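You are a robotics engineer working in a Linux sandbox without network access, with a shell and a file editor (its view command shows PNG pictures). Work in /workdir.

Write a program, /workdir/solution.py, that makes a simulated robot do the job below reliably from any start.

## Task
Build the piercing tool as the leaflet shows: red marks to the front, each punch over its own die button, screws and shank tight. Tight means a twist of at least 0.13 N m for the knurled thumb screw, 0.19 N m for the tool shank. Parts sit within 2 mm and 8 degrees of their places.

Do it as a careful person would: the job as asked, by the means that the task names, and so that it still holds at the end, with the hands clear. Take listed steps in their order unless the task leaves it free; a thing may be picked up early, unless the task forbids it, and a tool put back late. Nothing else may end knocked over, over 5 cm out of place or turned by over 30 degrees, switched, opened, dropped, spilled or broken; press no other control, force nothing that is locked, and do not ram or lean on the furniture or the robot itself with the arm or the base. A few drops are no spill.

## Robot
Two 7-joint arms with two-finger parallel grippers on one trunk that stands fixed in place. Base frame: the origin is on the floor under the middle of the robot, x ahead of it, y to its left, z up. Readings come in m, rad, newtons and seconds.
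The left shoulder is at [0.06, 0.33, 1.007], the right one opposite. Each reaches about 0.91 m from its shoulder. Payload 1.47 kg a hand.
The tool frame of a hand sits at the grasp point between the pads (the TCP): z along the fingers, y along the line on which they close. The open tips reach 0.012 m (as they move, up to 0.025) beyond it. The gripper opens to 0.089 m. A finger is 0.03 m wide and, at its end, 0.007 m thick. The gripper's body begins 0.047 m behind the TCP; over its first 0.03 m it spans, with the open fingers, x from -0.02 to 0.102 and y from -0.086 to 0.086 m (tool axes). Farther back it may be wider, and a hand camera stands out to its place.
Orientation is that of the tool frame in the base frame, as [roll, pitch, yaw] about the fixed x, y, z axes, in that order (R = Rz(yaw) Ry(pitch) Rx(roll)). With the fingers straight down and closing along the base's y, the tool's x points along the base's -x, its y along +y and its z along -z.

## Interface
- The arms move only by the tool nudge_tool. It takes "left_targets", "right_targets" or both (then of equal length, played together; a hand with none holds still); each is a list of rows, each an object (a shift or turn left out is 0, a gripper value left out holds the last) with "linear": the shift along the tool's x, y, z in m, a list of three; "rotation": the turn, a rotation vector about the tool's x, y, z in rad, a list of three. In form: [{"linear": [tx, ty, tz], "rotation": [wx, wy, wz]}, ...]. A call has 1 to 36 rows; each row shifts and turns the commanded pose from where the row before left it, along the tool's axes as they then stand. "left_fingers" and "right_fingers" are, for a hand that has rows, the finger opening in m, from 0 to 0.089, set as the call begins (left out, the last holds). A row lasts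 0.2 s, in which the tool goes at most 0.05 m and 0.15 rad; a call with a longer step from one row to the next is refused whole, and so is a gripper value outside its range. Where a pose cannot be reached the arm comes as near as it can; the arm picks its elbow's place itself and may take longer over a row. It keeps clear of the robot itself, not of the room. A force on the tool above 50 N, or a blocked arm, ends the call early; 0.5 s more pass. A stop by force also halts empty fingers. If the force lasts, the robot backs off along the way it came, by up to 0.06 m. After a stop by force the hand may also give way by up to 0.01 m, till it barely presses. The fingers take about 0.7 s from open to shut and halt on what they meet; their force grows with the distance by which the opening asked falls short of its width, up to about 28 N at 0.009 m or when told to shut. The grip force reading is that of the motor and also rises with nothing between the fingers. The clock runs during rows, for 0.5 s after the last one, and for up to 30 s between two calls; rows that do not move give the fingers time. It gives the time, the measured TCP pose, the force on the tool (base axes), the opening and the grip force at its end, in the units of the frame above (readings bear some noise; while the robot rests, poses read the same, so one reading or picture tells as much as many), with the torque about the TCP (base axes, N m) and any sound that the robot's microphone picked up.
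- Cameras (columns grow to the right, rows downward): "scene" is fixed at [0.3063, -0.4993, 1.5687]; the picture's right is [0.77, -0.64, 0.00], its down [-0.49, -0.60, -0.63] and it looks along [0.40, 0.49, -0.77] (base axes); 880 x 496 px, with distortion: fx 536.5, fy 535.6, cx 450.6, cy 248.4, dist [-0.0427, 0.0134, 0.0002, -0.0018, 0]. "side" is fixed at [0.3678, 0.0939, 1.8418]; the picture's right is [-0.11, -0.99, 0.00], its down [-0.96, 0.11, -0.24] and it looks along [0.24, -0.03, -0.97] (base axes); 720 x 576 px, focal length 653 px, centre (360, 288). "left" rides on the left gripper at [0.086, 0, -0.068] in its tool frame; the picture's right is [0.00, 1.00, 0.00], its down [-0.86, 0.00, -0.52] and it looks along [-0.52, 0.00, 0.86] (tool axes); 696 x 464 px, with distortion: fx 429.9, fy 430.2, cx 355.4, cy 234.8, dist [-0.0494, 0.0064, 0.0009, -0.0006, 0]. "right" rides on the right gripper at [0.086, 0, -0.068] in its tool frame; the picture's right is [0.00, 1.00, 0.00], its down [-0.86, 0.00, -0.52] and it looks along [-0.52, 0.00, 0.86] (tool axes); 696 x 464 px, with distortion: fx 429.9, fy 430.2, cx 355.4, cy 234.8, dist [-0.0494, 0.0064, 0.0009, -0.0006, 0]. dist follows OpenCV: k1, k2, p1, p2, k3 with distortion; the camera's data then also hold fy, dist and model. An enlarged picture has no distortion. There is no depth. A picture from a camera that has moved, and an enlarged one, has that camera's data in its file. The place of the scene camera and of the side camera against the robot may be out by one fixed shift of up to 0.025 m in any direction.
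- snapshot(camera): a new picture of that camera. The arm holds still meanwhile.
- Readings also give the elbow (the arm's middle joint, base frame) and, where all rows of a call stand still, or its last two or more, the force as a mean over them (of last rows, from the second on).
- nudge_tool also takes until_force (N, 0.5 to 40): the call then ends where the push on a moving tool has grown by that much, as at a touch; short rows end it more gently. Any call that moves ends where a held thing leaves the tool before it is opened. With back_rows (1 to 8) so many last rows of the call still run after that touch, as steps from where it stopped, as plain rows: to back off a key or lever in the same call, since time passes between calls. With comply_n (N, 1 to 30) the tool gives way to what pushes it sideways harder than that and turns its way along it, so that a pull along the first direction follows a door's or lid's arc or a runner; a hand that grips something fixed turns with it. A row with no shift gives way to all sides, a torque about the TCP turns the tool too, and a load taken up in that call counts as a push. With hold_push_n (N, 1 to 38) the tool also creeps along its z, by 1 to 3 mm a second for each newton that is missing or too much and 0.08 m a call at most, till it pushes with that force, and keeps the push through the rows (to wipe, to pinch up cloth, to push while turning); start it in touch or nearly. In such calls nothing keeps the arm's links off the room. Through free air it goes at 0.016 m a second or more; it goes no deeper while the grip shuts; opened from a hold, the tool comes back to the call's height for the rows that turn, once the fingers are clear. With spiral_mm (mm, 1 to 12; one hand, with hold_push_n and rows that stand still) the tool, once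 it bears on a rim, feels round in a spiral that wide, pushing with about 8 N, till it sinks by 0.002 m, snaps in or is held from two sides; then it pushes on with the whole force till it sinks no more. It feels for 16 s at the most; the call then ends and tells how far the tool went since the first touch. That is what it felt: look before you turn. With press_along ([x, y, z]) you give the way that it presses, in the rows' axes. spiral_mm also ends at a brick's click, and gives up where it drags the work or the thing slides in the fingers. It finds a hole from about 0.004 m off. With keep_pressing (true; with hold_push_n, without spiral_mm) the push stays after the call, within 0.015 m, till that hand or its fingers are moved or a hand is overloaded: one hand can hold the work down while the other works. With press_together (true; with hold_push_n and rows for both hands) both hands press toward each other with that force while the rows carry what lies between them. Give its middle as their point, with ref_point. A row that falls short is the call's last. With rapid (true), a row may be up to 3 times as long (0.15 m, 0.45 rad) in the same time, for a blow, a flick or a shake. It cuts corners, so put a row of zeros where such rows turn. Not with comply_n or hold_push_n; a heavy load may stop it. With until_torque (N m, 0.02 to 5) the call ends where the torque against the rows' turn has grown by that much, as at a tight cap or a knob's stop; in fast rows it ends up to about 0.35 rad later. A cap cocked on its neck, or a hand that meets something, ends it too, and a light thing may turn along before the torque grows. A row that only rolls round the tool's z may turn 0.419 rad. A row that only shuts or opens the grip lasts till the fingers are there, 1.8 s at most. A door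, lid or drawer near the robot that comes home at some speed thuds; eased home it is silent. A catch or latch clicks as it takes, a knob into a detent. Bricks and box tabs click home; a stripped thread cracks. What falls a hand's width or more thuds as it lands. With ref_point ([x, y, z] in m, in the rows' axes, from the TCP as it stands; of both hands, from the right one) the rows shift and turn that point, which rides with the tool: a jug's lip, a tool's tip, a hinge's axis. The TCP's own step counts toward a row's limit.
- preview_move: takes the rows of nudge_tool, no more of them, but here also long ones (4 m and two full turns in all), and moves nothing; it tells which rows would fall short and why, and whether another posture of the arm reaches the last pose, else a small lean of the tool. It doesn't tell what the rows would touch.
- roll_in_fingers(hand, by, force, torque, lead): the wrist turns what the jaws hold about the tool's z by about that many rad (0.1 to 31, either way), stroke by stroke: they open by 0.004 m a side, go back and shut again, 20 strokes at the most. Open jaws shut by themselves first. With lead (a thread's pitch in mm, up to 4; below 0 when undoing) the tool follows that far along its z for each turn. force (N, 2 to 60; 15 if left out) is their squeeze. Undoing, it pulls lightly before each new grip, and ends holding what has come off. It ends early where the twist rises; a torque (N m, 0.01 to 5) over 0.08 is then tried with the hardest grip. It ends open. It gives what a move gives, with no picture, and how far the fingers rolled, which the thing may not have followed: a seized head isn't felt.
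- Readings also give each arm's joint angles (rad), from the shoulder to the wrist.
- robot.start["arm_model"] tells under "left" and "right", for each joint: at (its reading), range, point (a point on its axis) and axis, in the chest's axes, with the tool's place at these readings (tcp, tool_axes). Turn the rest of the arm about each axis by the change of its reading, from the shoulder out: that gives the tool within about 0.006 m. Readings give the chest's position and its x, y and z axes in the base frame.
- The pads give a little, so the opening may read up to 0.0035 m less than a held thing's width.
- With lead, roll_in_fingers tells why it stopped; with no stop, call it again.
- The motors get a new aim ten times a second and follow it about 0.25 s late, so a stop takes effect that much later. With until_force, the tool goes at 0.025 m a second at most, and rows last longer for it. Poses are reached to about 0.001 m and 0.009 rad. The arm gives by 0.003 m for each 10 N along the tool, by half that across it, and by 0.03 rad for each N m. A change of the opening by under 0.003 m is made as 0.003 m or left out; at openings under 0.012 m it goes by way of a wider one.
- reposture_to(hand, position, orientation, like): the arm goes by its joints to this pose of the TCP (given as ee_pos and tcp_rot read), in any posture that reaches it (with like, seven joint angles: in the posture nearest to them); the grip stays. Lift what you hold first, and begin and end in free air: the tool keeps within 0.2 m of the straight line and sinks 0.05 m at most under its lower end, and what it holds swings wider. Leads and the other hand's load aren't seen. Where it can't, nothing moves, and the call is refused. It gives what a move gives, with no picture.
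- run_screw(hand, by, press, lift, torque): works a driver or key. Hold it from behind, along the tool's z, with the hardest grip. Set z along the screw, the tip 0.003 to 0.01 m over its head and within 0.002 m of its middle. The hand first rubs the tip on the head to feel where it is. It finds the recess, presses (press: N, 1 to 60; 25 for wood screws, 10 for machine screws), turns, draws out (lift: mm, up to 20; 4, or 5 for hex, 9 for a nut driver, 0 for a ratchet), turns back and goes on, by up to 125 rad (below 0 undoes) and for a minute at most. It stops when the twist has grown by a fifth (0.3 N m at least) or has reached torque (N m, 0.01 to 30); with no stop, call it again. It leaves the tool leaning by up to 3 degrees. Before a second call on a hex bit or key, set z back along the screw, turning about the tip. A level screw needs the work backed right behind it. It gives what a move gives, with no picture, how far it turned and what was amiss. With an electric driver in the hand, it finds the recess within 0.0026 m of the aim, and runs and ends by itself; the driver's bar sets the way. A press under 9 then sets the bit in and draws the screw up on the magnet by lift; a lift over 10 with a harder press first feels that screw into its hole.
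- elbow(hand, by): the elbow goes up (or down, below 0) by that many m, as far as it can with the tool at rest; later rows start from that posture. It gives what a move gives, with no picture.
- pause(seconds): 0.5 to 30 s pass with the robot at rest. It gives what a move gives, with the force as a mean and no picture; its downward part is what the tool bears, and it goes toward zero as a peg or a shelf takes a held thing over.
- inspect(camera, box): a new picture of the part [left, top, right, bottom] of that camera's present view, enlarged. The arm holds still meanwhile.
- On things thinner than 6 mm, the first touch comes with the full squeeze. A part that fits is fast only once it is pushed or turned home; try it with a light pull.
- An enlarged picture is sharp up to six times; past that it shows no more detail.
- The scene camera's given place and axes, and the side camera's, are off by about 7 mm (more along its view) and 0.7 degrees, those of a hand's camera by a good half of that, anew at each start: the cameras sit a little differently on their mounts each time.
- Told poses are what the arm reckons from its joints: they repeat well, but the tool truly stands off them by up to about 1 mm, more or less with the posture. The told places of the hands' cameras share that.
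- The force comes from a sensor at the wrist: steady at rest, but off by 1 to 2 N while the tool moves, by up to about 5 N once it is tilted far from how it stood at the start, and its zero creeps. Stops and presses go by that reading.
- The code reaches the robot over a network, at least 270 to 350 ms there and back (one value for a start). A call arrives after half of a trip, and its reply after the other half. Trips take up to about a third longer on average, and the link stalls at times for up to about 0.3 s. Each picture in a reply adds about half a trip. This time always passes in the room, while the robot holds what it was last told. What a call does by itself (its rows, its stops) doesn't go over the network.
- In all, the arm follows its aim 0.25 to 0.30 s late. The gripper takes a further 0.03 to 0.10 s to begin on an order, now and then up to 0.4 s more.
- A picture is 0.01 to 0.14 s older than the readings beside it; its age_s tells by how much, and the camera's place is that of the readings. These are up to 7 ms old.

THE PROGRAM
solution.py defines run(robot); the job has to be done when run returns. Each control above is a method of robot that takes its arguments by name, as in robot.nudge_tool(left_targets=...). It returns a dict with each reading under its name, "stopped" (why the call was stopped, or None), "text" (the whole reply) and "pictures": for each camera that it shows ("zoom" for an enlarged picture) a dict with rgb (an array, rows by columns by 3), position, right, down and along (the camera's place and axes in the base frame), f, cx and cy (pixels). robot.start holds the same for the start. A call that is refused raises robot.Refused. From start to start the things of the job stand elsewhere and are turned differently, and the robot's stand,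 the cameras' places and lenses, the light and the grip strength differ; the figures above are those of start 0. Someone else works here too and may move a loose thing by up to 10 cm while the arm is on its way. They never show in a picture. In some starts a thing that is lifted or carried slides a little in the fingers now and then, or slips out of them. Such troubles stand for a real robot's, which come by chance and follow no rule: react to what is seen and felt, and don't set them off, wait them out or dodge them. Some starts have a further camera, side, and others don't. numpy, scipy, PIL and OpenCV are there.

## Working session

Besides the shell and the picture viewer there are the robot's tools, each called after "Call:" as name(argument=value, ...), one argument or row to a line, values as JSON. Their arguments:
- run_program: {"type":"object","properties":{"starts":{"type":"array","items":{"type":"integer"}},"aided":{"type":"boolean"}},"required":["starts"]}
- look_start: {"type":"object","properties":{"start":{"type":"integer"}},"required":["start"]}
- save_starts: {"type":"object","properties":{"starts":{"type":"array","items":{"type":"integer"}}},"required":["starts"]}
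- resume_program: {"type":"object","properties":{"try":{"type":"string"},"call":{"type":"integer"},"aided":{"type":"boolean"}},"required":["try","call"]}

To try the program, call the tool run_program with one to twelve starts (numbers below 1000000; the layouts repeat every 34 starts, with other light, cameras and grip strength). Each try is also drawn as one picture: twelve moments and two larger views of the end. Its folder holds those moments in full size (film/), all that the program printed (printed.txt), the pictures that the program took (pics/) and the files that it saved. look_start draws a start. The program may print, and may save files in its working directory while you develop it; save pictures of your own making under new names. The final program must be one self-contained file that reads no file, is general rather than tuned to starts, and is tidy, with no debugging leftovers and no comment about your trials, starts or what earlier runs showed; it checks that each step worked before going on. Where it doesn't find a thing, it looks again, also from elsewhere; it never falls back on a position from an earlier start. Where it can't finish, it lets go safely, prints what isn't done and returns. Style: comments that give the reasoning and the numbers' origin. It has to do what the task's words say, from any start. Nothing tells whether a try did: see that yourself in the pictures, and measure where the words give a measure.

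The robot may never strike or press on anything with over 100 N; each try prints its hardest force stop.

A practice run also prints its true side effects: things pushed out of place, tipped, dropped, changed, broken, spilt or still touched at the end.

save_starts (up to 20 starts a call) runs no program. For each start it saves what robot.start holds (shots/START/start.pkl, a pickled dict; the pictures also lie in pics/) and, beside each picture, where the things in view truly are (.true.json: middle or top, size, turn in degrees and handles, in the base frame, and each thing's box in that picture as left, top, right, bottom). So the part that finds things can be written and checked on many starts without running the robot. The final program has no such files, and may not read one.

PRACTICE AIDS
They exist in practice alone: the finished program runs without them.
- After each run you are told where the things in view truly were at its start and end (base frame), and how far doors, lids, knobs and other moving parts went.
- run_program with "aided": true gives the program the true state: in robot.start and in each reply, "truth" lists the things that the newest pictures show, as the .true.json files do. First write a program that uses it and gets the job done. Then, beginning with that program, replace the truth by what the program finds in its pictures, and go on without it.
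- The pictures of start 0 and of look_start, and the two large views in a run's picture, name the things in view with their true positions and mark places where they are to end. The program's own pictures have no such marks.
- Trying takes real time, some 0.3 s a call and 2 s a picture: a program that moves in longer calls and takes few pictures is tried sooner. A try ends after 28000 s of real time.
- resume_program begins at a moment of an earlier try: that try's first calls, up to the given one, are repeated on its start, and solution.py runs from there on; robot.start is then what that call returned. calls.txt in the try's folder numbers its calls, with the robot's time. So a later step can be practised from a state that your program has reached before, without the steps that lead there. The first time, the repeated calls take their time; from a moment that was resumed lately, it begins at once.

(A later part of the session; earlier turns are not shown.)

```bash
cd /workdir; cat src/a_geometry.py src/b_parts.py
```

```text
from collections import namedtuple
from contextlib import suppress
from copy import copy
from itertools import compress, product

import cv2
import numpy as np
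from scipy import fft, ndimage
from scipy.optimize import least_squares
from scipy.spatial.transform import Rotation

MM = 0.001
DEG = np.pi / 180
EX, EY, EZ = np.eye(3)


class Trouble(Exception):
    """A step did not work out as planned."""


# ---------------------------------------------------------------- geometry
# A pose is a 4 x 4 matrix; stacks of poses have leading axes.

def turn(vector):
    return Rotation.from_rotvec(vector).as_matrix()


def turn_vector(matrix):
    return Rotation.from_matrix(matrix).as_rotvec()


def pose(place=(0, 0, 0), axes=np.eye(3)):
    place, axes = np.asarray(place, float), np.asarray(axes, float)
    result = np.zeros(np.broadcast_shapes(place.shape[:-1], axes.shape[:-2]) + (4, 4))
    result[..., :3, :3], result[..., :3, 3], result[..., 3, 3] = axes, place, 1
    return result


def at_mm(x=0, y=0, z=0, yaw=0):
    return pose(np.array([x, y, z]) * MM, turn(EZ * yaw))


def inverse(frame):
    axes = np.swapaxes(frame[..., :3, :3], -1, -2)
    return pose(-(axes @ frame[..., :3, 3:])[..., 0], axes)


def carry(frame, points):
    """Points given in a frame, in the coordinates that the frame is given in."""
    return np.asarray(points) @ frame[:3, :3].T + frame[:3, 3]


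def shifted(frame, shift):
    result = frame.copy()
    result[..., :3, 3] += shift
    return result


def turned_about(frame, point, vector):
    axes = turn(vector)
    return pose(point - axes @ point, axes) @ frame


def unit(vectors):
    return vectors / (np.linalg.norm(vectors, axis=-1, keepdims=True) + 1e-12)


def wrap(angle, period=2 * np.pi):
    return (angle + period / 2) % period - period / 2


def yaw_of(frame):
    return np.arctan2(frame[..., 1, 0], frame[..., 0, 0])


def tilt_of(frame):
    return np.arccos(np.clip(frame[..., 2, 2], -1, 1))


def on_floor(frame, height):
    """The level pose under a frame, at that height."""
    return pose([*frame[:2, 3], height], turn(yaw_of(frame) * EZ))


def changed(frame, change):
    """A pose shifted along and turned about its own axes by six numbers."""
    return frame @ pose(change[:3], turn(change[3:]))


def difference(one, other):
    """The six numbers that change one pose into the other."""
    step = inverse(one) @ other
    return np.r_[step[:3, 3], turn_vector(step[:3, :3])]


def spread_in(frame, doubt):
    """Doubts along and about the axes that a frame is given in, as a covariance in its own."""
    back = inverse(frame)
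    axes = back[:3, :3]
    adjoint = np.block([[axes, np.cross(back[:3, 3], axes.T).T], [np.zeros((3, 3)), axes]])
    return adjoint @ np.diag(np.square(doubt)) @ adjoint.T


def spread_about(frame, point, doubt):
    """The same for doubts about a point of the frame's own."""
    return spread_in(shifted(frame, -carry(frame, point)), doubt)


def apart(one, other):
    """Distance and angle between two poses."""
    return np.linalg.norm(difference(one, other).reshape(2, 3), axis=1)


def leaning(azimuth, lean):
    """Tool axes with the fingers down, leaning toward azimuth, the camera on that side."""
    azimuth, lean = np.broadcast_arrays(azimuth, lean)
    out = np.stack([np.cos(azimuth), np.sin(azimuth), 0 * azimuth], -1)
    cos, sin = np.cos(lean)[..., None], np.sin(lean)[..., None]
    x, z = cos * out + sin * EZ, sin * out - cos * EZ
    return np.stack([x, np.cross(z, x), z], -1)


class Solid:
    """A box, or a cylinder about its z, for clearances and lines of sight."""

    def __init__(self, frame, half, round_=False):
        self.frame, self.half, self.round = frame, np.asarray(half, float), round_

    def moved(self, frame):
        return Solid(frame @ self.frame, self.half, self.round)

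    def distance(self, points):
        local = np.abs((points - self.frame[:3, 3]) @ self.frame[:3, :3])
        if self.round:
            local = np.stack([np.hypot(local[..., 0], local[..., 1]), local[..., 2]], -1)
        over = local - (self.half[1:] if self.round else self.half)
        return np.linalg.norm(np.maximum(over, 0), axis=-1) + np.minimum(over.max(-1), 0)

    def cut(self, starts, rays, grow=0.0):
        """At what share of their length rays enter and leave the solid, grown by that much."""
        start = (starts - self.frame[:3, 3]) @ self.frame[:3, :3]
        ray = rays @ self.frame[:3, :3] + 1e-9
        half = self.half + grow
        one, other = (-half - start) / ray, (half - start) / ray
        enter, leave = np.minimum(one, other).max(-1), np.maximum(one, other).min(-1)
        if self.round:
            start, ray = start[..., :2], ray[..., :2]
            square = (ray ** 2).sum(-1)
            middle = -(ray * start).sum(-1) / square
            spread = middle ** 2 - ((start ** 2).sum(-1) - half[0] ** 2) / square
            spread = np.where(spread > 0, np.sqrt(np.abs(spread)), -np.inf)
            enter, leave = np.maximum(enter, middle - spread), np.minimum(leave, middle + spread)
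        return enter, leave

    def hides(self, eye, points, grow):
        enter, leave = self.cut(eye, points - eye, grow)
        return np.maximum(enter, 0) < np.minimum(leave, 1)

    def surface(self, spacing):
        """Points all over the solid's surface."""
        least = 3 if self.round else 2
        lines = [np.linspace(-h, h, max(least, int(np.ceil(2 * h / spacing)) + 1)) for h in self.half]
        grid = np.stack(np.meshgrid(*lines, indexing='ij'), -1).reshape(-1, 3)
        grid = grid[(np.abs(grid) > self.half - 1e-9).any(1)]
        if self.round:
            flat = grid[:, :2]
            flat *= (np.abs(flat).max(1) / (np.linalg.norm(flat, axis=1) + 1e-12))[:, None]
        return carry(self.frame, grid)


def box(x, y, z):
    """A box between pairs of limits in mm."""
    limits = np.array([x, y, z], float) * MM
    return Solid(pose(limits.mean(1)), np.abs(limits[:, 1] - limits[:, 0]) / 2)


def post(diameter, z, x=0, y=0):
    """An upright cylinder; measures in mm."""
    half = np.array([diameter, diameter, z[1] - z[0]]) * MM / 2
    return Solid(at_mm(x, y, (z[0] + z[1]) / 2), half, True)


class Relief:
    """The height of all that stands on the table, on a grid of 1 mm.

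    What lies above the relief can be reached, and left again, straight from above.
    """
    CORNER, SIZE = np.array([0.25, -0.75]), np.array([900, 1500])

    def __init__(self, solids, floor):
        heights = np.full(self.SIZE, floor, np.float32)
        for solid in solids:
            middle = solid.frame[:2, 3] - self.CORNER
            extent = np.abs(solid.frame[:2, :3]) @ solid.half
            low, high = np.clip(np.array([middle - extent, middle + extent]) / MM + [[0], [2]],
                                0, self.SIZE).astype(int)
            cells = np.moveaxis(np.mgrid[low[0]:high[0], low[1]:high[1]], 0, -1)
            enter, leave = solid.cut(np.insert(cells * MM + self.CORNER, 2, 0, -1), EZ)
            patch = heights[low[0]:high[0], low[1]:high[1]]
            np.maximum(patch, np.where(enter < leave, leave, floor), out=patch)
        self.widened = {0: heights}

    def ground(self, x, y):
        """The height at these places of what is broad enough to bear a small part."""
        broad = cv2.morphologyEx(self.widened[0], cv2.MORPH_OPEN, np.ones((21, 21)))
        cells = [((value - start) / MM).astype(np.float32) for value, start in zip((x, y), self.CORNER)]
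        return cv2.remap(broad, cells[1], cells[0], cv2.INTER_NEAREST, borderMode=cv2.BORDER_REPLICATE)

    def rise(self, frames, points, clearance):
        """How far each frame must rise for its points to clear all within so many mm sideways."""
        if clearance not in self.widened:
            # A square and a diamond together widen by a regular octagon.
            square = round(0.41 * clearance)
            heights = cv2.dilate(self.widened[0], np.ones((2 * square + 1,) * 2))
            self.widened[clearance] = cv2.dilate(
                heights, cv2.getStructuringElement(cv2.MORPH_CROSS, (3, 3)), iterations=clearance - square)
        grid = (shifted(frames, -np.r_[self.CORNER, 0]).reshape(-1, 4, 4)[:, :3] / MM).astype(np.float32)
        points = np.insert(points, 3, 1, 1).T.astype(np.float32)
        result = np.zeros(len(grid))
        for first in range(0, len(grid), 100):
            x, y, z = np.swapaxes(grid[first:first + 100] @ points, 0, 1)
            under = cv2.remap(self.widened[clearance], y, x, cv2.INTER_NEAREST, borderMode=cv2.BORDER_REPLICATE)
            result[first:first + 100] = (under - z * MM).max(1)
        return result.reshape(frames.shape[:-2])


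# ---------------------------------------------------------------- the parts
# Measures are in mm, taken from enlarged pictures of the parts. In the frame of
# a part x runs to the right and y to the rear as the leaflet shows it; the
# origin is the middle of its underside (of the top face for the base and the tray).

def circle(diameter, x=0, y=0):
    angles = np.linspace(0, 2 * np.pi, 48, endpoint=False)
    return np.stack([np.cos(angles), np.sin(angles)], 1) * diameter / 2 + [x, y]


def chamfered(length, width, chamfer, x=0):
    a, b, c = length / 2, width / 2, chamfer
    half = np.array([[a, c - b], [a, b - c], [a - c, b], [c - a, b]])
    return np.vstack([half, -half]) + [x, 0]


def flatted(diameter, flat, x=0):
    """A circle with a flat at its front, as the die buttons and their seats have."""
    points = circle(diameter, x)
    points[:, 1] = np.maximum(points[:, 1], -flat)
    return points


def profile(kind, play, x=0):
    """The cutting profile of a punch, widened all round by play."""
    corners, radius = {'round': ([[0, 0]], 5), 'oblong': ([[0, 3], [0, -3]], 3),
                       'square': ([[4, 4], [-4, 4], [-4, -4], [4, -4]], 0.5),
                       'triangular': ([[0, 4.3], [-4.2, -3.2], [4.2, -3.2]], 0.8)}[kind]
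    points = (np.array(corners)[:, None] + circle(2 * (radius + play))).reshape(-1, 2)
    return cv2.convexHull(points.astype(np.float32))[:, 0] + np.array([x, 0.0])


RED, WARM, GREY = range(3)


class Shape:
    """What a thing looks like and the room that it takes.

    loops: (outline, height) of edges seen from above. walls: (outline, low, high) of
    upright walls, which show their two sides and the near half of their lower edge.
    mark: the middle of the red mark. hue: the colour of the face within the first loop.
    """

    def __init__(self, solids, loops, walls=(), mark=None, hue=GREY):
        self.solids, self.walls, self.hue = solids, walls, hue
        self.mark = None if mark is None else (mark + np.outer([-3, 0, 3], EX)) * MM
        points, tangents, index = [], [], []
        for number, (corners, z) in enumerate(list(loops) + [wall[:2] for wall in walls]):
            closed = np.vstack([corners, corners[:1]])
            run = np.r_[0, np.cumsum(np.linalg.norm(np.diff(closed, axis=0), axis=1))]
            # Long outlines are sampled more thinly, so that the holes keep their say.
            count = int(np.clip(run[-1] / 1.5, 24, 130))
            where = (np.arange(count) + 0.5) * run[-1] / count
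            on = [np.stack([np.interp(where + ahead, run, closed[:, 0]),
                            np.interp(where + ahead, run, closed[:, 1]), 0 * where + z], 1)
                  for ahead in (0, -0.3, 0.3)]
            points.append(on[0] * MM)
            tangents.append(unit(on[2] - on[1]))
            index.append(np.full(count, number))
        self.points, self.tangents, self.loop = map(np.concatenate, (points, tangents, index))
        self.under = self.loop >= len(loops)
        rim = self.loop == 0
        self.face = self.points[rim] + 3 * MM * np.cross(EZ, self.tangents[rim])
        self.hull = np.vstack([solid.surface(np.inf) for solid in solids])
        self.skin = np.vstack([solid.surface(8 * MM) for solid in solids])
        self.middle = (self.hull.min(0) + self.hull.max(0)) / 2

    def edges(self, eye):
        """Points, directions and loop numbers of the edges that are turned to the eye."""
        facing = (np.cross(self.tangents, EZ) * (eye - self.points)).sum(1) > 0
        keep = ~self.under | facing | (eye[2] < self.points[:, 2])
        points, tangents, loops = [self.points[keep]], [self.tangents[keep]], [self.loop[keep]]
        for number, (corners, low, high) in enumerate(self.walls):
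            sight = (corners - eye[:2] / MM) @ [1, 1j]
            angles = np.angle(sight / sight.mean())
            if np.ptp(angles) < 2:
                heights = np.arange(low + 0.7, high, 1.4)
                for corner in corners[[angles.argmin(), angles.argmax()]]:
                    points.append((np.r_[corner, 0] + heights[:, None] * EZ) * MM)
                    tangents.append(np.tile(EZ, (len(heights), 1)))
                    loops.append(np.full(len(heights), -1 - number))
        return np.vstack(points), np.vstack(tangents), np.concatenate(loops)


STATIONS = {'round': -43, 'square': -20, 'oblong': 20, 'triangular': 43}
DOWEL_HOLES = [(-31, -19), (49, 19)]
SCREW_HOLES = [(-31, 19), (31, -19)]
PILLARS = [-78, 78]
PILLAR_HEIGHT = 100
BASE_HEIGHT = 22
TRAY_HEIGHT = 24


def plate(length, width, height, chamfer, holes, marked=True, solids=(), loops=(), hue=GREY):
    faces = [(outline, height) for outline in [chamfered(length, width, chamfer)] + holes]
    body = box((-length / 2, length / 2), (-width / 2, width / 2), (0, height))
    return Shape([body, *solids], faces + list(loops),
                 mark=(-47, 2.5 - width / 2, height) if marked else None, hue=hue)


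def fixing_holes(dowel=8.7, screw=7):
    return [circle(dowel, *at) for at in DOWEL_HOLES] + [circle(screw, *at) for at in SCREW_HOLES]


def stand(length, width, rail_x, rail_length):
    """A board with two rails, on which plates wait."""
    rails = [box((x - 4, x + 4), (-rail_length / 2, rail_length / 2), (6, 18)) for x in (-rail_x, rail_x)]
    return Shape([box((-length / 2, length / 2), (-width / 2, width / 2), (0, 6))] + rails,
                 [(chamfered(length, width, 4), 6)]
                 + [(chamfered(8, rail_length, 0.1, x), 18) for x in (-rail_x, rail_x)], hue=WARM)


BASE = Shape(
    [box((-100, 100), (-50, 50), (-BASE_HEIGHT, 0)), box((-122, 122), (-12, 12), (-BASE_HEIGHT, -6))]
    + [post(14, (0, PILLAR_HEIGHT), x) for x in PILLARS],
    [(outline, 0) for outline in [chamfered(200, 100, 8)] + fixing_holes(8.2, 6.7)]
    + [(circle(10.2, x), PILLAR_HEIGHT) for x in PILLARS], mark=(-47, -47.5, 0))
PACKING = plate(116, 56, 6, 2, fixing_holes(8.8, 7.1) + [circle(13.5, x) for x in STATIONS.values()])
DIE = plate(116, 56, 13, 2, fixing_holes() + [flatted(18.7, 7.3, x) for x in STATIONS.values()])
STRIPPER = plate(116, 56, 12, 2, fixing_holes() + [profile(k, 0.75, x) for k, x in STATIONS.items()],
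                 hue=WARM)
HOLDER = plate(190, 46, 12, 6,
               [circle(14.5, x) for x in PILLARS] + [profile(k, 0.3, x) for k, x in STATIONS.items()],
               solids=[post(10, (12, 34))], loops=[(circle(9), 34)])
BACKING = plate(190, 36, 8, 6, [circle(15.3, x) for x in PILLARS] + [circle(11.4)], marked=False)
RACK = stand(116, 336, 39, 326)
STAND = stand(120, 60, 41, 46)

DOWEL = Shape([post(8, (0, 45)), post(6, (45, 47))], [(circle(6), 47), (circle(8), 45)], [(circle(8), 2, 45)])
SCREW = Shape([post(19.3, (36, 52)), post(6, (0, 36))], [(circle(19.3), 52)],
              [(circle(19.3), 36, 52), (circle(6), 1.5, 36)])
SPRING = Shape([post(25.6, (0, 56))], [(circle(25.6), 53.5), (circle(16), 53.5)], [(circle(25.6), 2.5, 53.5)],
               hue=WARM)
SHANK = Shape([post(25, (0, 38.5)), post(21, (38.5, 42))], [(circle(21), 42)], [(circle(25), 0, 38.5)])
BUTTONS = {kind: Shape([post(14, (0, 13)), post(17.4, (0, 13), y=0.3)],
                       [(flatted(17.8, 6.9), 13), (profile(kind, 0.5), 13)], [(flatted(18, 7), 1.3, 13)],
                       hue=WARM if kind == 'square' else GREY)
           for kind in STATIONS}
PUNCHES = {kind: Shape([post(15.9, (44, 51.2)), post(6, (0, 44)), post(14.4, (51.2, 52))],
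                       [(circle(14.4), 52), (circle(15.9), 51.2)], [(circle(15.9), 44, 51.2), (profile(kind, 0), 1.5, 44)],
                       hue=WARM if kind == 'square' else GREY)
           for kind in STATIONS}

# Where the small parts wait on the tray; the long ones stand 18 mm deep in holes.
COLUMNS = [-75, -25, 25, 75]
TRAY_PLACES = {
    **{f'{kind} die button': (x, -110, 0) for kind, x in zip(STATIONS, COLUMNS)},
    **{f'{kind} punch': (x, -50, -18) for kind, x in zip(STATIONS, COLUMNS)},
    'left dowel pin': (-75, 5, -18), 'right dowel pin': (-25, 5, -18),
    'left thumb screw': (25, 5, -18), 'right thumb screw': (75, 5, -18),
    'left die spring': (-75, 65, 0), 'right die spring': (-17, 65, 0), 'tool shank': (40, 65, 0)}
TRAY = Shape([box((-100, 100), (-140, 140), (-TRAY_HEIGHT, 0))], [(chamfered(200, 280, 4), 0)])
# The leaflet is known by its foot; it leans back by 29 degrees.
LEAFLET = Shape([box((-225, 225), (-3, 100), (0, 310)).moved(pose(axes=turn(-29 * DEG * EX)))],
                [(np.array([[-213, 0], [213, 0]]), 0)])
LEAFLET.face = np.linspace([-0.213, 0.008, 0], [0.213, 0.008, 0], 40)


# ---------------------------------------------------------------- the hand
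OPEN = 0.089


def tip_reach(gap):
    """How far the fingertips are beyond the TCP: they swing on links of 55 mm."""
    return (np.sqrt(55 ** 2 - (gap / MM / 2 - 9) ** 2) - 30) * MM


def finger_solids(gap):
    """The fingers and their links in the tool's frame, as the other hand's camera shows them."""
    inner, tip = gap / MM / 2, tip_reach(gap) / MM
    elbow = 59 + 0.38 * (gap / MM - 18) - inner
    pieces = [(15.2, (-0.2, 3), (-42, 0.3)), (16.3, (2, 7), (-42, -1)), (10, (7, 14), (-42, -4)),
              (9, (14, 20), (-45, -22)), (15, (2, 18), (-65, -37)), (8, (14, 32), (-68, -45)),
              (8, (30, elbow), (-90, -55))]
    return [box((-x, x), side * np.add(y, inner), np.add(z, tip)) for x, y, z in pieces for side in (-1, 1)]


# The two edges of each open pad that the hand camera sees against the room, in a
# frame between the pads with y toward the tips.
PADS = Shape([box((-15, 15), (-19, 19), (z, 1.06 * z)) for z in (-44.45, 44.45)],
             [(np.array(edge), z) for z in (-44.45, 44.45) for edge in ([[-15, 2], [-15, 16]], [[-12, 19], [12, 19]])])
PADS_ON_TOOL = pose(EZ * (tip_reach(OPEN) - 19 * MM), turn(EX * np.pi / 2))
# The gripper's body, its plug, the camera and the wrist, whose knuckle may stand to any side.
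HAND_BODY = [box((-23, 31), (-53, 53), (-75, -44)), box((-38, 38), (-53, 53), (-150, -75)),
             box((-59, -30), (-19, 19), (-118, -76)), box((68, 106), (-15, 15), (-110, -60)),
             post(100, (-200, -150)), post(240, (-295, -200))]
BODY_POINTS = np.vstack([solid.surface(22 * MM if solid.round else 11 * MM) for solid in HAND_BODY])


def hand_points(*gaps):
    """Points all over the hand, closer together than the thinnest obstacle, with the fingers at each gap."""
    return np.vstack([BODY_POINTS] + [solid.surface(7 * MM) for gap in gaps for solid in finger_solids(gap)])
```

```bash
cd /workdir; cat src/c_vision.py
```

```text
# ---------------------------------------------------------------- vision
# How far a first guess may be off, along (m) and about (rad) the thing's own axes.
FREE = (0.03, 0.03, 0.03, 0.5, 0.5, 0.5)
LEVEL = (0.03, 0.03, 0.03, 1e-4, 1e-4, 0.5)
# Widths of the search for edges (mm), round by round, from a rough and from a good guess.
SEARCH = (3, 3, 2, 2, 1.4, 1, 0.7, 0.5, 0.35, 0.3, 0.3)
REFINE = (1, 0.7, 0.5, 0.35, 0.25, 0.2, 0.2)


class View:
    """One picture with the camera that took it."""

    def __init__(self, picture, tool, mount, gap):
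        self.tool, self.mount, self.gap = tool, mount, gap
        self.fingers = [solid.moved(tool) for solid in finger_solids(gap)]
        self.focal = np.array([picture['f'], picture.get('fy', picture['f'])])
        self.centre = np.array([picture['cx'], picture['cy']]) - 0.5
        self.lens = picture.get('dist', [0] * 5)
        self.rgb = picture['rgb'].astype(np.float32)
        # Edges are judged on a log scale, so that shade and exposure matter little;
        # the offset keeps the grain of dark areas down.
        self.tone = np.log(cv2.GaussianBlur(self.rgb, (0, 0), 0.8) + 25)

    @property
    def camera(self):
        return self.tool @ self.mount

    def project(self, points):
        local = carry(inverse(self.camera), points)
        x, y = np.moveaxis(local[..., :2] / np.maximum(local[..., 2:], 1e-3), -1, 0)
        k1, k2, p1, p2, k3 = self.lens
        r2 = np.minimum(x * x + y * y, 2)
        scale = 1 + r2 * (k1 + r2 * (k2 + r2 * k3))
        bent = np.stack([x * scale + 2 * p1 * x * y + p2 * (r2 + 2 * x * x),
                         y * scale + 2 * p2 * x * y + p1 * (r2 + 2 * y * y)], -1)
        return bent * self.focal + self.centre

    def sees(self, points, hidden_by=()):
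        """Which points lie in the picture with nothing known in front of them."""
        pixels, eye = self.project(points), self.camera[:3, 3]
        seen = ((pixels > 3) & (pixels < np.array(self.rgb.shape[1::-1]) - 4)).all(-1)
        for solid in hidden_by:
            seen &= ~solid.hides(eye, points, -0.2 * MM)
        return seen

    def colours(self, points):
        return sample(self.rgb, self.project(points)[None])[0]


def sample(image, pixels):
    pixels = pixels.astype(np.float32)
    return cv2.remap(image, pixels[..., 0], pixels[..., 1], cv2.INTER_LINEAR,
                     borderMode=cv2.BORDER_REPLICATE)


def measure_edges(view, shape, frame, blur, hidden_by=()):
    """Look to either side of each visible edge point for the picture's edge.

    Returns the points, the directions across the line of sight in which they were
    searched, the distances to the edges found (m), how plain these are (0 to 1) and
    the loops that the points belong to.
    """
    eye = view.camera[:3, 3]
    points, tangents, loops = shape.edges(carry(inverse(frame), eye))
    points, tangents = carry(frame, points), tangents @ frame[:3, :3].T
    seen = view.sees(points, [s.moved(frame) for s in shape.solids] + list(hidden_by))
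    points, tangents = points[seen], tangents[seen]
    across = unit(np.cross(tangents, points - eye))
    if not len(points):
        return points, across, np.zeros(0), np.zeros(0), loops[seen]
    pixel = np.median(np.linalg.norm(points - eye, axis=1)) / view.focal[0]
    blur = max(blur, pixel)
    step = max(0.7 * pixel, blur / 6)
    offsets = np.arange(-np.ceil(3 * blur / step), np.ceil(3 * blur / step) + 1) * step
    borders = np.r_[offsets - step / 2, offsets[-1] + step / 2]
    lines = points[:, None] + borders[:, None] * across[:, None]
    tones = sum(sample(view.tone, view.project(lines + along * tangents[:, None]))
                for along in np.array([-1, 0, 1]) * max(1.5 * pixel, 0.3 * MM)) / 3
    # Change of tone over about the width of a sharp edge.
    change = np.linalg.norm(np.diff(tones, axis=1), axis=2) * max(1, 2.5 * pixel / step)
    # Peaks count, and a faint edge nearly as much as a strong one beside it.
    crest = (change / (ndimage.maximum_filter1d(change, 5, axis=1) + 1e-9)) ** 4
    plain = crest * change ** 2 / (change ** 2 + 0.15 ** 2)
    votes = plain * np.exp(-0.5 * (offsets / blur) ** 2)
    found = (votes ** 2 @ offsets) / ((votes ** 2).sum(1) + 1e-12)
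    return points, across, found, votes.max(1), loops[seen]


# support: the share of the edges that were found. spread: the covariance of the pose in its own axes.
Fit = namedtuple('Fit', 'frame support spread')


def fit(views, shape, frame, blurs, doubt=FREE, hidden_by=()):
    """Move a shape till its edges lie on those of the pictures.

    blurs: the widths of the search (mm), round by round. doubt: how far off the first
    guess may be along and about its own axes, or the covariance of that.
    """
    spread = np.diag(np.square(doubt)) if np.ndim(doubt) == 1 else doubt
    result, prior, state = Fit(frame, 0.0, spread), np.linalg.inv(spread), np.zeros(6)
    for blur in np.asarray(blurs) * MM:
        measured = [measure_edges(view, shape, frame, blur, view.fingers + list(hidden_by)) for view in views]
        points, across, found, plain, _ = map(np.concatenate, zip(*measured))
        if len(found) < 12:
            break
        rows = np.hstack([across @ frame[:3, :3], np.cross(points - frame[:3, 3], across) @ frame[:3, :3]])
        change = np.zeros(6)
        for _ in range(4):
            # Neighbouring points share their errors, so each counts as if it were 2 blurs off.
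            weight = plain / (1 + ((found - rows @ change) / (0.5 * blur)) ** 2) / (2 * blur) ** 2
            spread = np.linalg.inv((rows.T * weight) @ rows + prior)
            change = spread @ ((rows.T * weight) @ found - prior @ state)
        state += change
        frame = changed(frame, change)
        result = Fit(frame, plain.mean(), spread)
    return result


def calibrate(views, base):
    """Find where the camera of these views sits on its tool, in place, and return the base's pose.

    Each view shows the level base from another side, and the open pads at their known
    place. Told poses are off by up to 1 mm and bevels blur the base's size, hence its
    distance, so every sighting is allowed that much for itself.
    """
    mount, sightings = views[0].mount, []
    for view in views:
        bare = copy(view)
        bare.fingers = []
        for shape, guess in ((BASE, base), (PADS, view.tool @ PADS_ON_TOOL)):
            found = fit([view if shape is BASE else bare], shape, guess, SEARCH, (0.01,) * 3 + (0.02,) * 3)
            sight = np.r_[carry(inverse(found.frame), view.camera[:3, 3]), 0, 0, 0] * 0.008
            slack = np.diag(np.square([0.5 * MM] * 3 + [DEG, DEG, 0.1 * DEG if shape is BASE else DEG]))
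            if found.support > 0.3:
                weigh = np.linalg.cholesky(np.linalg.inv(found.spread + slack + np.outer(sight, sight))).T
                sightings.append((view.tool, inverse(view.camera) @ found.frame, shape is BASE, weigh))

    def poses(state):
        return changed(mount, state[:6]), changed(base, np.insert(state[6:], 3, [0, 0]))

    def misses(state):
        camera, place = poses(state)
        return np.concatenate([state[:6] / np.repeat([5 * MM, DEG], 3)] + [
            weigh @ difference(tool @ camera @ seen, place if is_base else tool @ PADS_ON_TOOL)
            for tool, seen, is_base, weigh in sightings])
    mount[:], base = poses(least_squares(misses, np.zeros(10), loss='soft_l1', x_scale=MM).x)
    return base


def likeness(views, shape, frame, hidden_by=(), least=0.3):
    """How well the pictures bear out a shape at a pose, from 0 to 1.

    Every loop counts alike, since the plates differ only in some of their holes. The
    face must have its colour, a marked plate must show red at its mark, and at least
    that share of the edges must be in sight.
    """
    edges, tints = [], {shape.hue: [], RED: []}
    for view in views:
        screens = view.fingers + list(hidden_by)
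        edges.append(measure_edges(view, shape, frame, 0.6 * MM, screens)[3:])
        for hue, points in ((shape.hue, shape.face), (RED, shape.mark)):
            if hue is not None and points is not None:
                points = carry(frame, points)
                tints[hue] += list(hues(view.colours(points))[view.sees(points, screens), hue])
    plain, loops = map(np.concatenate, zip(*edges))
    if len(plain) < max(least * (~shape.under).sum(), 12):
        return 0.0
    numbers, counts = np.unique(loops, return_counts=True)
    score = np.average([plain[loops == number].mean() for number in numbers], weights=np.minimum(counts, 16))
    return score * np.prod([min(1, 0.5 + np.mean(tint)) for tint in tints.values() if tint])


def hues(rgb):
    """How RED, how WARM (brass, brown board) and how GREY colours are; the green table is none of them."""
    red, green, blue = np.moveaxis(np.log(rgb + 10), -1, 0)
    warm = np.clip((red - blue - 0.3) / 0.2, 0, 1)
    return np.stack([np.clip((red - green - 1.2 * np.abs(green - blue) - 0.2) / 0.3, 0, 1), warm,
                     np.clip((0.18 - green + (red + blue) / 2) / 0.1, 0, 1) * (1 - warm)], -1)


class Plan:
    """Pictures redrawn as one map of the table, each spot from its steepest view.

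    The map is true for what lies at one height, or that far above a relief.
    """
    CELL = 2 * MM

    def __init__(self, views, height, relief=None, hidden_by=()):
        x, y = np.meshgrid(np.arange(420, 1080) * MM, np.arange(-540, 700) * MM)
        fine = np.stack([x, y, height + (relief.ground(x, y) if relief else 0 * x)], -1)
        self.points = (fine[::2, ::2] + fine[1::2, 1::2]) / 2
        self.layers = np.zeros(self.points.shape[:2] + (5,), np.float32)
        self.rgb = np.zeros(self.points.shape, np.float32)
        steepest = np.zeros(self.points.shape[:2])
        for view in views:
            # Edges are taken at twice the map's grain, with their direction as a doubled angle.
            pixels = view.project(fine)
            tone = sample(view.tone, pixels)
            slope = cv2.Sobel(tone, -1, 1, 0) / 4 + 1j * cv2.Sobel(tone, -1, 0, 1) / 4
            edge = (slope ** 2).sum(2)
            edge = edge / (np.abs(edge) + 0.15 ** 2)
            layers = cv2.resize(np.dstack([edge.real, edge.imag, sample(view.rgb, pixels)]).astype(np.float32),
                                None, fx=0.5, fy=0.5, interpolation=cv2.INTER_AREA)
            steep = unit(view.camera[:3, 3] - self.points)[..., 2]
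            better = steep > steepest
            better[better] = view.sees(self.points[better])
            better[better] = view.sees(self.points[better], view.fingers + list(hidden_by))
            steepest[better], self.rgb[better] = steep[better], layers[better, 2:]
            self.layers[better] = np.hstack([layers[better, :2], hues(layers[better, 2:])])
        self.seen = steepest > 0
        self.layers[..., 2 + RED] = cv2.dilate(self.layers[..., 2 + RED], np.ones((3, 3)))
        self.layers = cv2.GaussianBlur(self.layers, (0, 0), 0.7)

    def matches(self, shape, yaws, count=5, posture=pose()):
        """The likeliest poses of a shape in some posture, whose outline lies at the map's height."""
        points, tangents, _ = shape.edges(carry(inverse(posture), 100 * EZ))
        points, tangents = carry(posture, points), tangents @ posture[:3, :3].T
        face = carry(posture, shape.face if posture[2, 2] > 0.9 else 0.3 * shape.middle + 0.7 * shape.skin)
        half = int(np.linalg.norm(points[:, :2], axis=1).max() / self.CELL) + 3
        size = [fft.next_fast_len(length + 2 * half, True) for length in self.seen.shape]
        spectrum = fft.rfft2(np.moveaxis(self.layers, 2, 0), size)
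        found = []
        for yaw in yaws:
            spin = np.exp(1j * yaw)
            edge = -(tangents[:, :2] @ [1, 1j] * spin) ** 2
            marks = [(0, points, edge.real), (1, points, edge.imag), (2 + shape.hue, face, 0.3)]
            scores = 0
            for layer, where, weight in marks + [(2 + RED, shape.mark, 0.15)] * (shape.mark is not None):
                cells = -where[:, :2] @ [1, 1j] * spin / self.CELL
                pattern = np.zeros(size, np.float32)
                np.add.at(pattern, (np.rint(cells.imag).astype(int), np.rint(cells.real).astype(int)),
                          weight / len(where))
                scores = scores + spectrum[layer] * fft.rfft2(pattern)
            scores = fft.irfft2(scores, size)[:self.seen.shape[0], :self.seen.shape[1]].copy()
            for _ in range(max(3, count // 3)):
                _, score, _, cell = cv2.minMaxLoc(scores)
                cv2.circle(scores, cell, 8, -1, -1)
                found.append((score, self.points[cell[1], cell[0]], yaw))
        best = []
        for _, place, yaw in sorted(found, key=lambda match: -match[0]):
            frame = pose(place - np.median(points[:, 2]) * EZ, turn(yaw * EZ))
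            if all(np.any(apart(frame, other) > (10 * MM, 20 * DEG)) for other in best):
                best.append(frame)
            if len(best) == count:
                break
        return [frame @ posture for frame in best]
```

```bash
cd /workdir; cat src/d_arm.py src/e_grips.py
```

```text
# ---------------------------------------------------------------- the arms
# From robot.start["arm_model"]: stretched, the wrist is 0.649 m from the shoulder;
# it sits 0.247 m behind the TCP and 0.076 m beside the tool's axis.
STRETCH, WRIST_BACK, WRIST_ASIDE = 0.649, 0.2468, 0.076
# The elbow joint reads 0.40 rad when the arm is straight.
STRETCHED_ELBOW = 0.5
# A fence stands along the table's left edge, this far left of the base. Elbow and wrist
# bulge 0.1 m from their joints.
FENCE, BULGE = 0.52, 0.11
# Balls (x, y, z, radius) round the wrist's knuckle, the camera, and the open fingers and their links.
OUTLINE = np.array([(0, 0, -240, 70), (86, 0, -85, 35), (0, 60, -60, 40), (0, -60, -60, 40),
                    (0, 45, 10, 25), (0, -45, 10, 25)]) * MM
# A row at full pace, within the limits of 0.05 m and 0.15 rad even on a slope.
STEP, SWING = 36 * MM, 0.13
# The arm makes a small step as 1 mm or 0.009 rad or not at all, so it ends up to two
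# thirds of that off its aim.
DEAD_BAND = np.repeat([0.65 * MM, 0.006], 3)


def eased(rows):
    """Shares of a way, row by row; a gentle start and end keep what is held from sliding."""
    speeds = np.ones(int(np.ceil(rows - 1e-6)))
    if rows > 1:
        speeds = np.r_[0.35, 0.7, speeds[2:], 0.7, 0.35]
    return np.cumsum(speeds) / max(speeds.sum(), 1)


def split_spin(axes):
    """Tool axes as a turn about the vertical and the lean that is left over."""
    way = np.cross(-EZ, axes[:, 2])
    lean = unit(way) * np.arctan2(np.linalg.norm(way), -axes[2, 2])
    spin = yaw_of(turn(-lean) @ axes)
    return spin, turn(-spin * EZ) @ lean


class Arm:
    """One arm with its gripper and hand camera."""

    def __init__(self, robot, name):
        self.robot, self.name = robot, name
        start = robot.start
        model, chest = start['arm_model'][name], pose(start['chest position'], np.transpose(start['chest axes']))
        self.pivots, self.pivot_axes = carry(chest, model['point']), model['axis'] @ chest[:3, :3].T
        self.model_tool = chest @ pose(model['tcp'], np.transpose(model['tool_axes']))
        self.model_joints, self.ranges = np.array(model['at']), np.transpose(model['range'])
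        self.shoulder = self.pivots[0]
        self.side = np.sign(self.shoulder[1])
        # bias: from the readings to the poses that come with pictures. load: the width of what is held.
        self.bias, self.load = np.zeros(6), None
        self.read(start)
        self.aim, self.parked = self.tool, False
        # How far off their known poses this arm has last seen things, by name: the arms disagree by about 1 mm.
        self.offsets = {}
        self.park = pose([0.42, self.shoulder[1], 1.04], leaning(0., 15 * DEG))
        # The y of the fence; till the base is found, it may be right beside the robot.
        self.fence = abs(self.shoulder[1]) + BULGE + 20 * MM
        picture = start['pictures'][name]
        self.size = np.array(picture['rgb'].shape[1::-1])
        self.told_mount = inverse(self.tool) @ self.told_camera(picture)
        self.mount, self.lacks = self.told_mount.copy(), []
        self.wide_view = View(picture, self.tool, self.mount, self.gap)

    def read(self, reply):
        def value(key):
            return np.array(reply[f'{self.name}_{key}'])
        self.tool = changed(pose(value('ee_pos'), Rotation.from_euler('xyz', value('tcp_rot')).as_matrix()), self.bias)
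        self.force, self.torque = value('wrist_force'), value('ft_torque')
        self.gap, self.joints = float(value('finger_gap')), value('joint angles')
        self.stopped = reply['stopped']

    # ---- looking

    @staticmethod
    def told_camera(picture):
        axes = np.stack([picture['right'], picture['down'], picture['along']], 1)
        return pose(picture['position'], Rotation.from_matrix(axes).as_matrix())

    def look(self, points=None, margin=8 * MM):
        """A picture, enlarged to these points if any are given."""
        frame = None
        if points is not None:
            self.wide_view.tool = self.tool
            pixels = self.wide_view.project(points)
            near = np.linalg.norm(points - self.wide_view.camera[:3, 3], axis=1).min()
            half = np.ptp(pixels, axis=0) / 2 + margin / near * self.wide_view.focal
            share = max((2 * half / self.size).max(), 1 / 6)
            if share < 0.9:
                half = share * self.size / 2
                middle = np.clip((pixels.min(0) + pixels.max(0)) / 2, half, self.size - half)
                frame = [int(v) for v in np.r_[middle - half, middle + half]]
        reply = self.robot.inspect(camera=self.name, box=frame) if frame else self.robot.snapshot(camera=self.name)
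        picture = reply['pictures']['zoom' if frame else self.name]
        # The camera's told place is steadier than the reading of the tool, and newer.
        tool = self.told_camera(picture) @ inverse(self.told_mount)
        self.lacks.append(difference(tool, self.tool) - self.bias)
        self.bias += 0.5 * np.clip(difference(self.tool, tool), -DEAD_BAND, DEAD_BAND)
        self.tool = tool
        return View(picture, tool, self.mount, self.gap)

    def trim(self, views):
        """Make the tool poses that come with pictures agree with the readings, in these views too."""
        lack = np.median(self.lacks, axis=0)
        self.told_mount, self.bias = inverse(changed(pose(), lack)) @ self.told_mount, np.zeros(6)
        for view in views:
            view.tool = changed(view.tool, lack)

    def viewpoint(self, target, distance, swing=0.0, lean=31 * DEG):
        """The tool pose that aims the camera at target; with a lean of 31 degrees it looks straight down."""
        axes = leaning(self.bearing(target) + swing, lean)
        return pose(target - axes @ (self.mount[:3, 3] + distance * self.mount[:3, 2]), axes)

    # ---- reach

    def bearing(self, place):
        way = np.asarray(place) - self.shoulder
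        return np.arctan2(way[..., 1], way[..., 0])

    def wrist(self, tools):
        """About where the wrist is at these tool poses: beside the tool's axis, on the shoulder's side."""
        z = tools[..., :3, 2]
        knuckle = tools[..., :3, 3] - WRIST_BACK * z
        return knuckle + WRIST_ASIDE * unit(np.cross(z, np.cross(self.shoulder - knuckle, z)))

    def spare_reach(self, tools):
        """How much farther the wrist could go than these tool poses need."""
        return STRETCH - np.linalg.norm(self.wrist(tools) - self.shoulder, axis=-1)

    def fence_room(self, tools):
        """How far the wrist and the hand keep from the fence at these tool poses."""
        hand = tools[..., 1, :3] @ OUTLINE[:, :3].T + tools[..., 1, 3:] + OUTLINE[:, 3]
        return self.fence - np.maximum(hand.max(-1), self.wrist(tools)[..., 1] + BULGE)

    def twist(self, tools):
        """About what the last joint reads at these poses; it ends at 175 degrees."""
        z = tools[..., :3, 2]
        way = tools[..., :3, 3] - WRIST_BACK * z - self.shoulder
        return np.arctan2(-(way * tools[..., :3, 1]).sum(-1), (way * tools[..., :3, 0]).sum(-1))

    def kinematics(self, joints):
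        """The tool's pose at these joint angles, how it moves with each of them, and the joints' places."""
        turns = turn(self.pivot_axes * (joints - self.model_joints)[:, None])
        links = pose(self.pivots - (turns @ self.pivots[..., None])[..., 0], turns)
        for number in range(1, 7):
            links[number] = links[number - 1] @ links[number]
        tool = links[6] @ self.model_tool
        axes = (links[:, :3, :3] @ self.pivot_axes[..., None])[..., 0]
        pivots = (links[:, :3, :3] @ self.pivots[..., None])[..., 0] + links[:, :3, 3]
        return tool, np.hstack([np.cross(axes, tool[:3, 3] - pivots), axes]).T, pivots

    def rehearse(self, poses):
        """The joint angles after these poses and the worst lag behind them; None if they will not do.

        The arm follows a path with the least motion of its joints, and so does this.
        """
        joints, lag = self.joints, 0
        leftmost = max(self.fence - BULGE, self.kinematics(joints)[2][3:5, 1].max() + 5 * MM)
        for goal in list(poses) + [poses[-1]] * 2:
            for share in (0.3, 0.5, 1, 1):
                tool, jacobian, pivots = self.kinematics(joints)
                miss = np.r_[goal[:3, 3] - tool[:3, 3], turn_vector(goal[:3, :3] @ tool[:3, :3].T)]
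                joints = joints + share * jacobian.T @ np.linalg.solve(jacobian @ jacobian.T + 1e-3 * np.eye(6), miss)
            lag = max(lag, np.abs(miss).max())
            if lag > 0.05 or joints[3] < STRETCHED_ELBOW or pivots[3:5, 1].max() > leftmost or np.any(
                    (joints < self.ranges[0] + 0.05) | (joints > self.ranges[1] - 0.05)):
                return None
        return (joints, lag) if np.abs(miss).max() < 2 * MM else None

    # ---- moving

    def between(self, start, goal, sway=0.0, retreat=0.0):
        """The way to goal as a function of its share, and the rows that it takes at full pace.

        The tool turns the way round that keeps off the last joint's end. Midway it is
        tipped sideways by sway and drawn toward the shoulder by retreat.
        """
        (spin0, lean0), (spin1, lean1) = split_spin(start[:3, :3]), split_spin(goal[:3, :3])
        bearing0, bearing1 = self.bearing(start[:3, 3]), self.bearing(goal[:3, 3])
        spin = wrap(spin1 - bearing1) - wrap(spin0 - bearing0) + bearing1 - bearing0
        way, outward = goal[:3, 3] - start[:3, 3], turn(EZ * (bearing0 + bearing1) / 2)[:, 0]

        def poses(shares):
            shares, bulge = shares[:, None], np.sin(np.pi * shares)[:, None]
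            axes = turn((spin0 + shares * spin) * EZ) @ turn(lean0 + shares * (lean1 - lean0))
            return pose(start[:3, 3] + shares * way - retreat * bulge * outward,
                        turn(sway * bulge * outward) @ axes @ leaning(0., 0.))
        tenths = poses(np.linspace(0, 1, 11))
        steps = inverse(tenths[:-1]) @ tenths[1:]
        return poses, 10 * max(np.linalg.norm(steps[:, :3, 3], axis=1).max() / STEP,
                               np.linalg.norm(turn_vector(steps[:, :3, :3]), axis=1).max() / SWING)

    def path(self, start, goal, pace=1.0):
        poses, rows = self.between(start, goal)
        return list(poses(eased(rows / pace)))

    def path_over(self, goal, relief, points, *detour):
        """Up, across and down to goal, no higher than these points of the tool need to clear the relief."""
        poses, rows = self.between(self.aim, goal, *detour)
        shares = np.r_[0, eased(rows)]
        close = np.interp(np.arange(3 * len(shares) - 2) / 3, np.arange(len(shares)), shares)
        checked, path = poses(close), poses(shares)
        least = checked[:, 2, 3] + relief.rise(checked, points, 12) + 12 * MM
        heights = np.maximum(path[:, 2, 3], ndimage.maximum_filter1d(least, 5, mode='nearest')[::3])
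        # No dips, and no slope that a row cannot take.
        heights = np.minimum(np.maximum.accumulate(heights), np.maximum.accumulate(heights[::-1])[::-1])
        count = np.arange(len(heights))
        path[:, 2, 3] = (heights - 0.8 * STEP * np.abs(count - count[:, None])).max(1)
        return self.path(self.aim, path[0]) + list(path[1:]) + self.path(path[-1], goal)

    def route(self, goal, relief, points, sink=0.0):
        """A path over the relief that leaves the arm in a plain posture, fit to sink that far; or None.

        At a lean of about 45 degrees the hand is in line with the forearm. Passing close
        by that spins the wrist, which then lags or ends up flipped, at a cost in reach;
        a sway on the way keeps clear of it or picks the side to pass on.
        """
        best, least = None, np.inf
        for retreat, sway in product((0, 0.06, 0.14), np.array([0, -8, 8, -16, 16, -24, 24, -34, 34]) * DEG):
            if least < 0.6 + 20 * retreat:
                break
            path = self.path_over(goal, relief, points, sway, retreat) + [goal]
            joints, lag = self.rehearse(path + self.path(goal, shifted(goal, -EZ * sink))) or (np.zeros(7), np.inf)
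            flipped = max(-joints[5], 0) * abs(joints[4])
            cost = 0.2 * (joints[2] ** 2 + joints[4] ** 2) + flipped + 150 * lag + abs(sway)
            if cost < least:
                best, least = path, cost
        return best

    def follow(self, poses, fingers=None, **options):
        """Run through these poses. Returns why the move ended early, if it did."""
        if fingers is not None:
            options[self.name + '_fingers'] = float(np.clip(fingers, 0, OPEN))
        for first in range(0, len(poses), 36):
            rows = []
            for goal in poses[first:first + 36]:
                step = inverse(self.aim) @ goal
                rows.append({'linear': step[:3, 3].tolist(),
                             'rotation': turn_vector(step[:3, :3]).tolist()})
                self.aim = goal
            self.read(self.robot.nudge_tool(**{self.name + '_targets': rows}, **options))
            # Rows are relative, so the aim is only a belief, which each reading improves.
            lack = 0.6 * difference(self.tool, self.aim) * (not self.stopped)
            self.aim = changed(self.tool, np.clip(lack, -DEAD_BAND, DEAD_BAND))
            if self.load and self.gap < self.load - 4 * MM:
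                self.load = None
                raise Trouble('it slipped out of the fingers')
            if self.stopped:
                break
        return self.stopped

    def move(self, goal, pace=1.0, **options):
        """Go straight to goal; a last row that stands still lets the arm catch up."""
        return self.follow(self.path(self.aim, goal, pace) + [goal], **options)

    def lift(self, height, **options):
        return self.move(shifted(self.aim, EZ * height), **options)

    def settle(self, goal, points, within, is_free):
        """Bring these points of the tool over their places at goal, more closely than the dead band.

        Where in the band a longer move ends is a matter of chance, so the tool steps
        aside, where it is free to, and comes back till the readings are right.
        """
        self.move(goal)
        for attempt in range(12):
            miss = np.abs(carry(self.tool, points) - carry(goal, points))
            if np.hypot(*miss[:, :2].T).max() < within * (1 + attempt / 6) and miss[:, 2].mean() < 1.5 * MM:
                break
            aside = shifted(goal, turn(2.4 * attempt * EZ) @ [7 * MM, 0, 5 * MM])
            self.follow([aside if is_free(aside) else goal, goal, goal])

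    def set_fingers(self, gap):
        return self.follow([self.aim], fingers=gap)

    def straighten(self):
        """Go to the parking pose by the joints, into the plain posture with the elbow up."""
        self.read(self.robot.reposture_to(
            hand=self.name, position=self.park[:3, 3].tolist(),
            orientation=Rotation.from_matrix(self.park[:3, :3]).as_euler('xyz').tolist(),
            like=[-0.15, -0.6, 0, 2.4, 0, 1, 0]))
        self.aim, self.parked = self.park, True

    def tidy(self):
        """Undo the sideways drift of the elbow, which every move adds to."""
        if self.parked and np.abs(self.joints[[0, 2, 4]]).max() > 0.6:
            self.straighten()
        elif abs(self.joints[2]) > 0.4 and self.joints[1] > 0.3:
            self.read(self.robot.elbow(hand=self.name, by=0.3))


# ---------------------------------------------------------------- grips
AZIMUTHS = np.arange(0, 360, 10) * DEG
ROUND = len(AZIMUTHS)
# tool: the hand's pose in the part's frame. costs: for that pose turned about the part's z to each azimuth.
Grip = namedtuple('Grip', 'tool width costs')
ANY_WAY = np.ones(ROUND, bool)
# With the pads on a plate's long sides; on a button's round side, or one of them flat on its flat.
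ACROSS = np.abs(wrap(AZIMUTHS, np.pi)) < DEG
OFF_THE_FLAT = ACROSS | (np.abs(wrap(AZIMUTHS, np.pi)) > 45 * DEG)


def grips(width, top, depths, suits=ANY_WAY, leans=range(0, 55, 5), offsets=(0,), frame=pose()):
    """Ways to hold a part, with measures in mm and degrees.

    The base stands at the very end of an upright hand's reach, so the hand leans about
    the line on which the fingers close; a corner of the pads is then their lowest point.
    depths: of that corner below the top. suits: the azimuths that do. offsets: along x.
    """
    result = []
    for lean, depth, offset in product(np.multiply(leans, DEG), depths, offsets):
        # The place on the pad's tip edge that has the middle of the contact over it.
        inward = np.clip(depth / (3 * abs(np.sin(lean)) + 1e-6), 4, 15)
        edge = np.array([np.copysign(15 - inward, -lean) * MM, 0, tip_reach(width * MM)])
        place, axes = np.array([offset, 0, top - depth + inward * abs(np.sin(lean))]) * MM, leaning(0., lean)
        # Deep, upright grips near the middle hold best; leaning back, the camera sees little of the place.
        cost = (0.4 * (lean / (30 * DEG)) ** 2 + 3 * (1 - depth / max(depths)) + ((offset - offsets[0]) / 15) ** 2
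                + 1.0 * (lean < 0))
        result.append(Grip(frame @ pose(place - axes @ edge, axes), width * MM, np.where(suits, cost, np.inf)))
    return result


def plate_grips(width, height, depths):
    return grips(width, height, depths, ACROSS, range(-20, 50, 5), sorted(range(-24, 25, 6), key=abs))


def side_grips(width, heights, depths, suits=ANY_WAY):
    """Ways to take a round part that lies on its side: at these heights along it, that far past its axis.

    To stand it up the hand turns by 90 degrees, from as far back as its camera allows
    to as far forward as its wrist does, or the other way.
    """
    return [grip for way in (-1, 1) for grip in grips(
        width, 0, depths, suits, (-40, -35, -30, 0, 25, 50, 55, 60), np.multiply(heights, way),
        pose(axes=turn(-way * 90 * DEG * EY)))]


# ---------------------------------------------------------------- the job's parts

class Thing:
    """Something on the table; frame is None till it has been found."""

    def __init__(self, name, shape):
        self.name, self.shape, self.frame = name, shape, None

    @property
    def solids(self):
        return [] if self.frame is None else [solid.moved(self.frame) for solid in self.shape.solids]

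    @property
    def middle(self):
        return carry(self.frame, self.shape.middle)


class Part(Thing):
    """A part of the tool, with measures in mm.

    seat: where on the base it is put. guide: the name of the thing that it is lined up
    with. entry: how far above the seat it first meets something. drop: how far above the
    seat it may be let go, to slide home. turns: in how many ways round it fits.
    thread: how far it is then screwed down, and twist: how tightly (N m).
    """

    def __init__(self, name, shape, grips, seat, guide, entry, drop, turns=1, side_grips=(), thread=0, twist=0):
        super().__init__(name, shape)
        self.grips, self.side_grips, self.turns = grips, list(side_grips), turns
        self.seat, self.guide, self.twist = at_mm(*seat), guide, twist
        self.entry, self.drop, self.thread = entry * MM, drop * MM, thread * MM
        self.is_plate = name not in TRAY_PLACES
        self.on_tray, self.fallen, self.seated, self.done = not self.is_plate, False, False, False
        # The points that must be over their places when it goes in: its axis, or a plate's ends.
        self.leading = np.outer([-0.4, 0.4], EX) * np.ptp(shape.hull[:, 0]) * self.is_plate

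    def posture(self, tilt=0, roll=0):
        """Its pose on level ground when it is rolled about its axis and tipped over, in degrees."""
        frame = pose(axes=turn(tilt * DEG * EY) @ turn(roll * DEG * EZ))
        lowest = carry(frame, self.shape.skin)[:, 2].min()
        return shifted(frame, -np.r_[carry(frame, self.shape.middle)[:2] * (tilt > 0), lowest])

    @property
    def stands(self):
        """Whether it can stand by itself, which a pin with a head cannot."""
        return self.shape.solids[0].distance(EZ * MM) < 0


def leaflet_steps():
    """The parts in the order of the leaflet's steps 2 to 12."""
    sides = ('left', 'right')
    return [
        *[Part(f'{side} dowel pin', DOWEL, grips(8, 47, (22, 16)), (*at, -12), 'base', 12, 2, ROUND,
               side_grips(8, (30, 36, 42), [2.8])) for side, at in zip(sides, DOWEL_HOLES)],
        Part('packing plate', PACKING, plate_grips(56, 6, (10, 7.5, 4.5)), (0, 0, 0), 'base', 35, 6),
        Part('die plate', DIE, plate_grips(56, 13, (14, 11.5, 9)), (0, 0, 6), 'base', 29, 3),
        *[Part(f'{kind} die button', BUTTONS[kind], grips(17, 13, (7, 5.5), OFF_THE_FLAT), (x, 0, 6), 'die plate',
               13, 9, 1, side_grips(17, (6.5, 10.5, 14), (7.5, 5.5), OFF_THE_FLAT)) for kind, x in STATIONS.items()],
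        Part('stripper plate', STRIPPER, plate_grips(56, 12, (11, 8.5)), (0, 0, 19), 'base', 16, 2),
        *[Part(f'{side} thumb screw', SCREW, grips(20, 52, (15, 12, 9)), (*at, 0), 'stripper plate', 31, 10, ROUND,
               side_grips(20, (44, 48), (8, 5)), thread=5, twist=0.13) for side, at in zip(sides, SCREW_HOLES)],
        *[Part(f'{side} die spring', SPRING, grips(26, 56, (32, 24)), (x, 0, 0), 'base', PILLAR_HEIGHT, 45, ROUND,
               side_grips(26, (34, 44), (11, 7))) for side, x in zip(sides, PILLARS)],
        Part('punch holder', HOLDER, plate_grips(46, 12, (13, 10)) + grips(10, 34, (20, 16)), (0, 0, 56), 'base', 44, 3),
        *[Part(f'{kind} punch', PUNCHES[kind], grips(16, 52, (12, 9, 6.5)), (x, 0, 24), 'punch holder', 44, 20, turns,
               side_grips(16, (48, 51), (6.5, 4.5))) for (kind, x), turns in zip(STATIONS.items(), (ROUND, 4, 2, 1))],
        Part('backing plate', BACKING, plate_grips(36, 8, (12, 9, 7)), (0, 0, 76), 'base', 24, 2, 2),
        Part('tool shank', SHANK, grips(25, 42, (30, 22)), (0, 0, 90), 'base', 5, 0, ROUND,
             side_grips(25, (24, 32), (11, 7)), thread=6, twist=0.19)]
```

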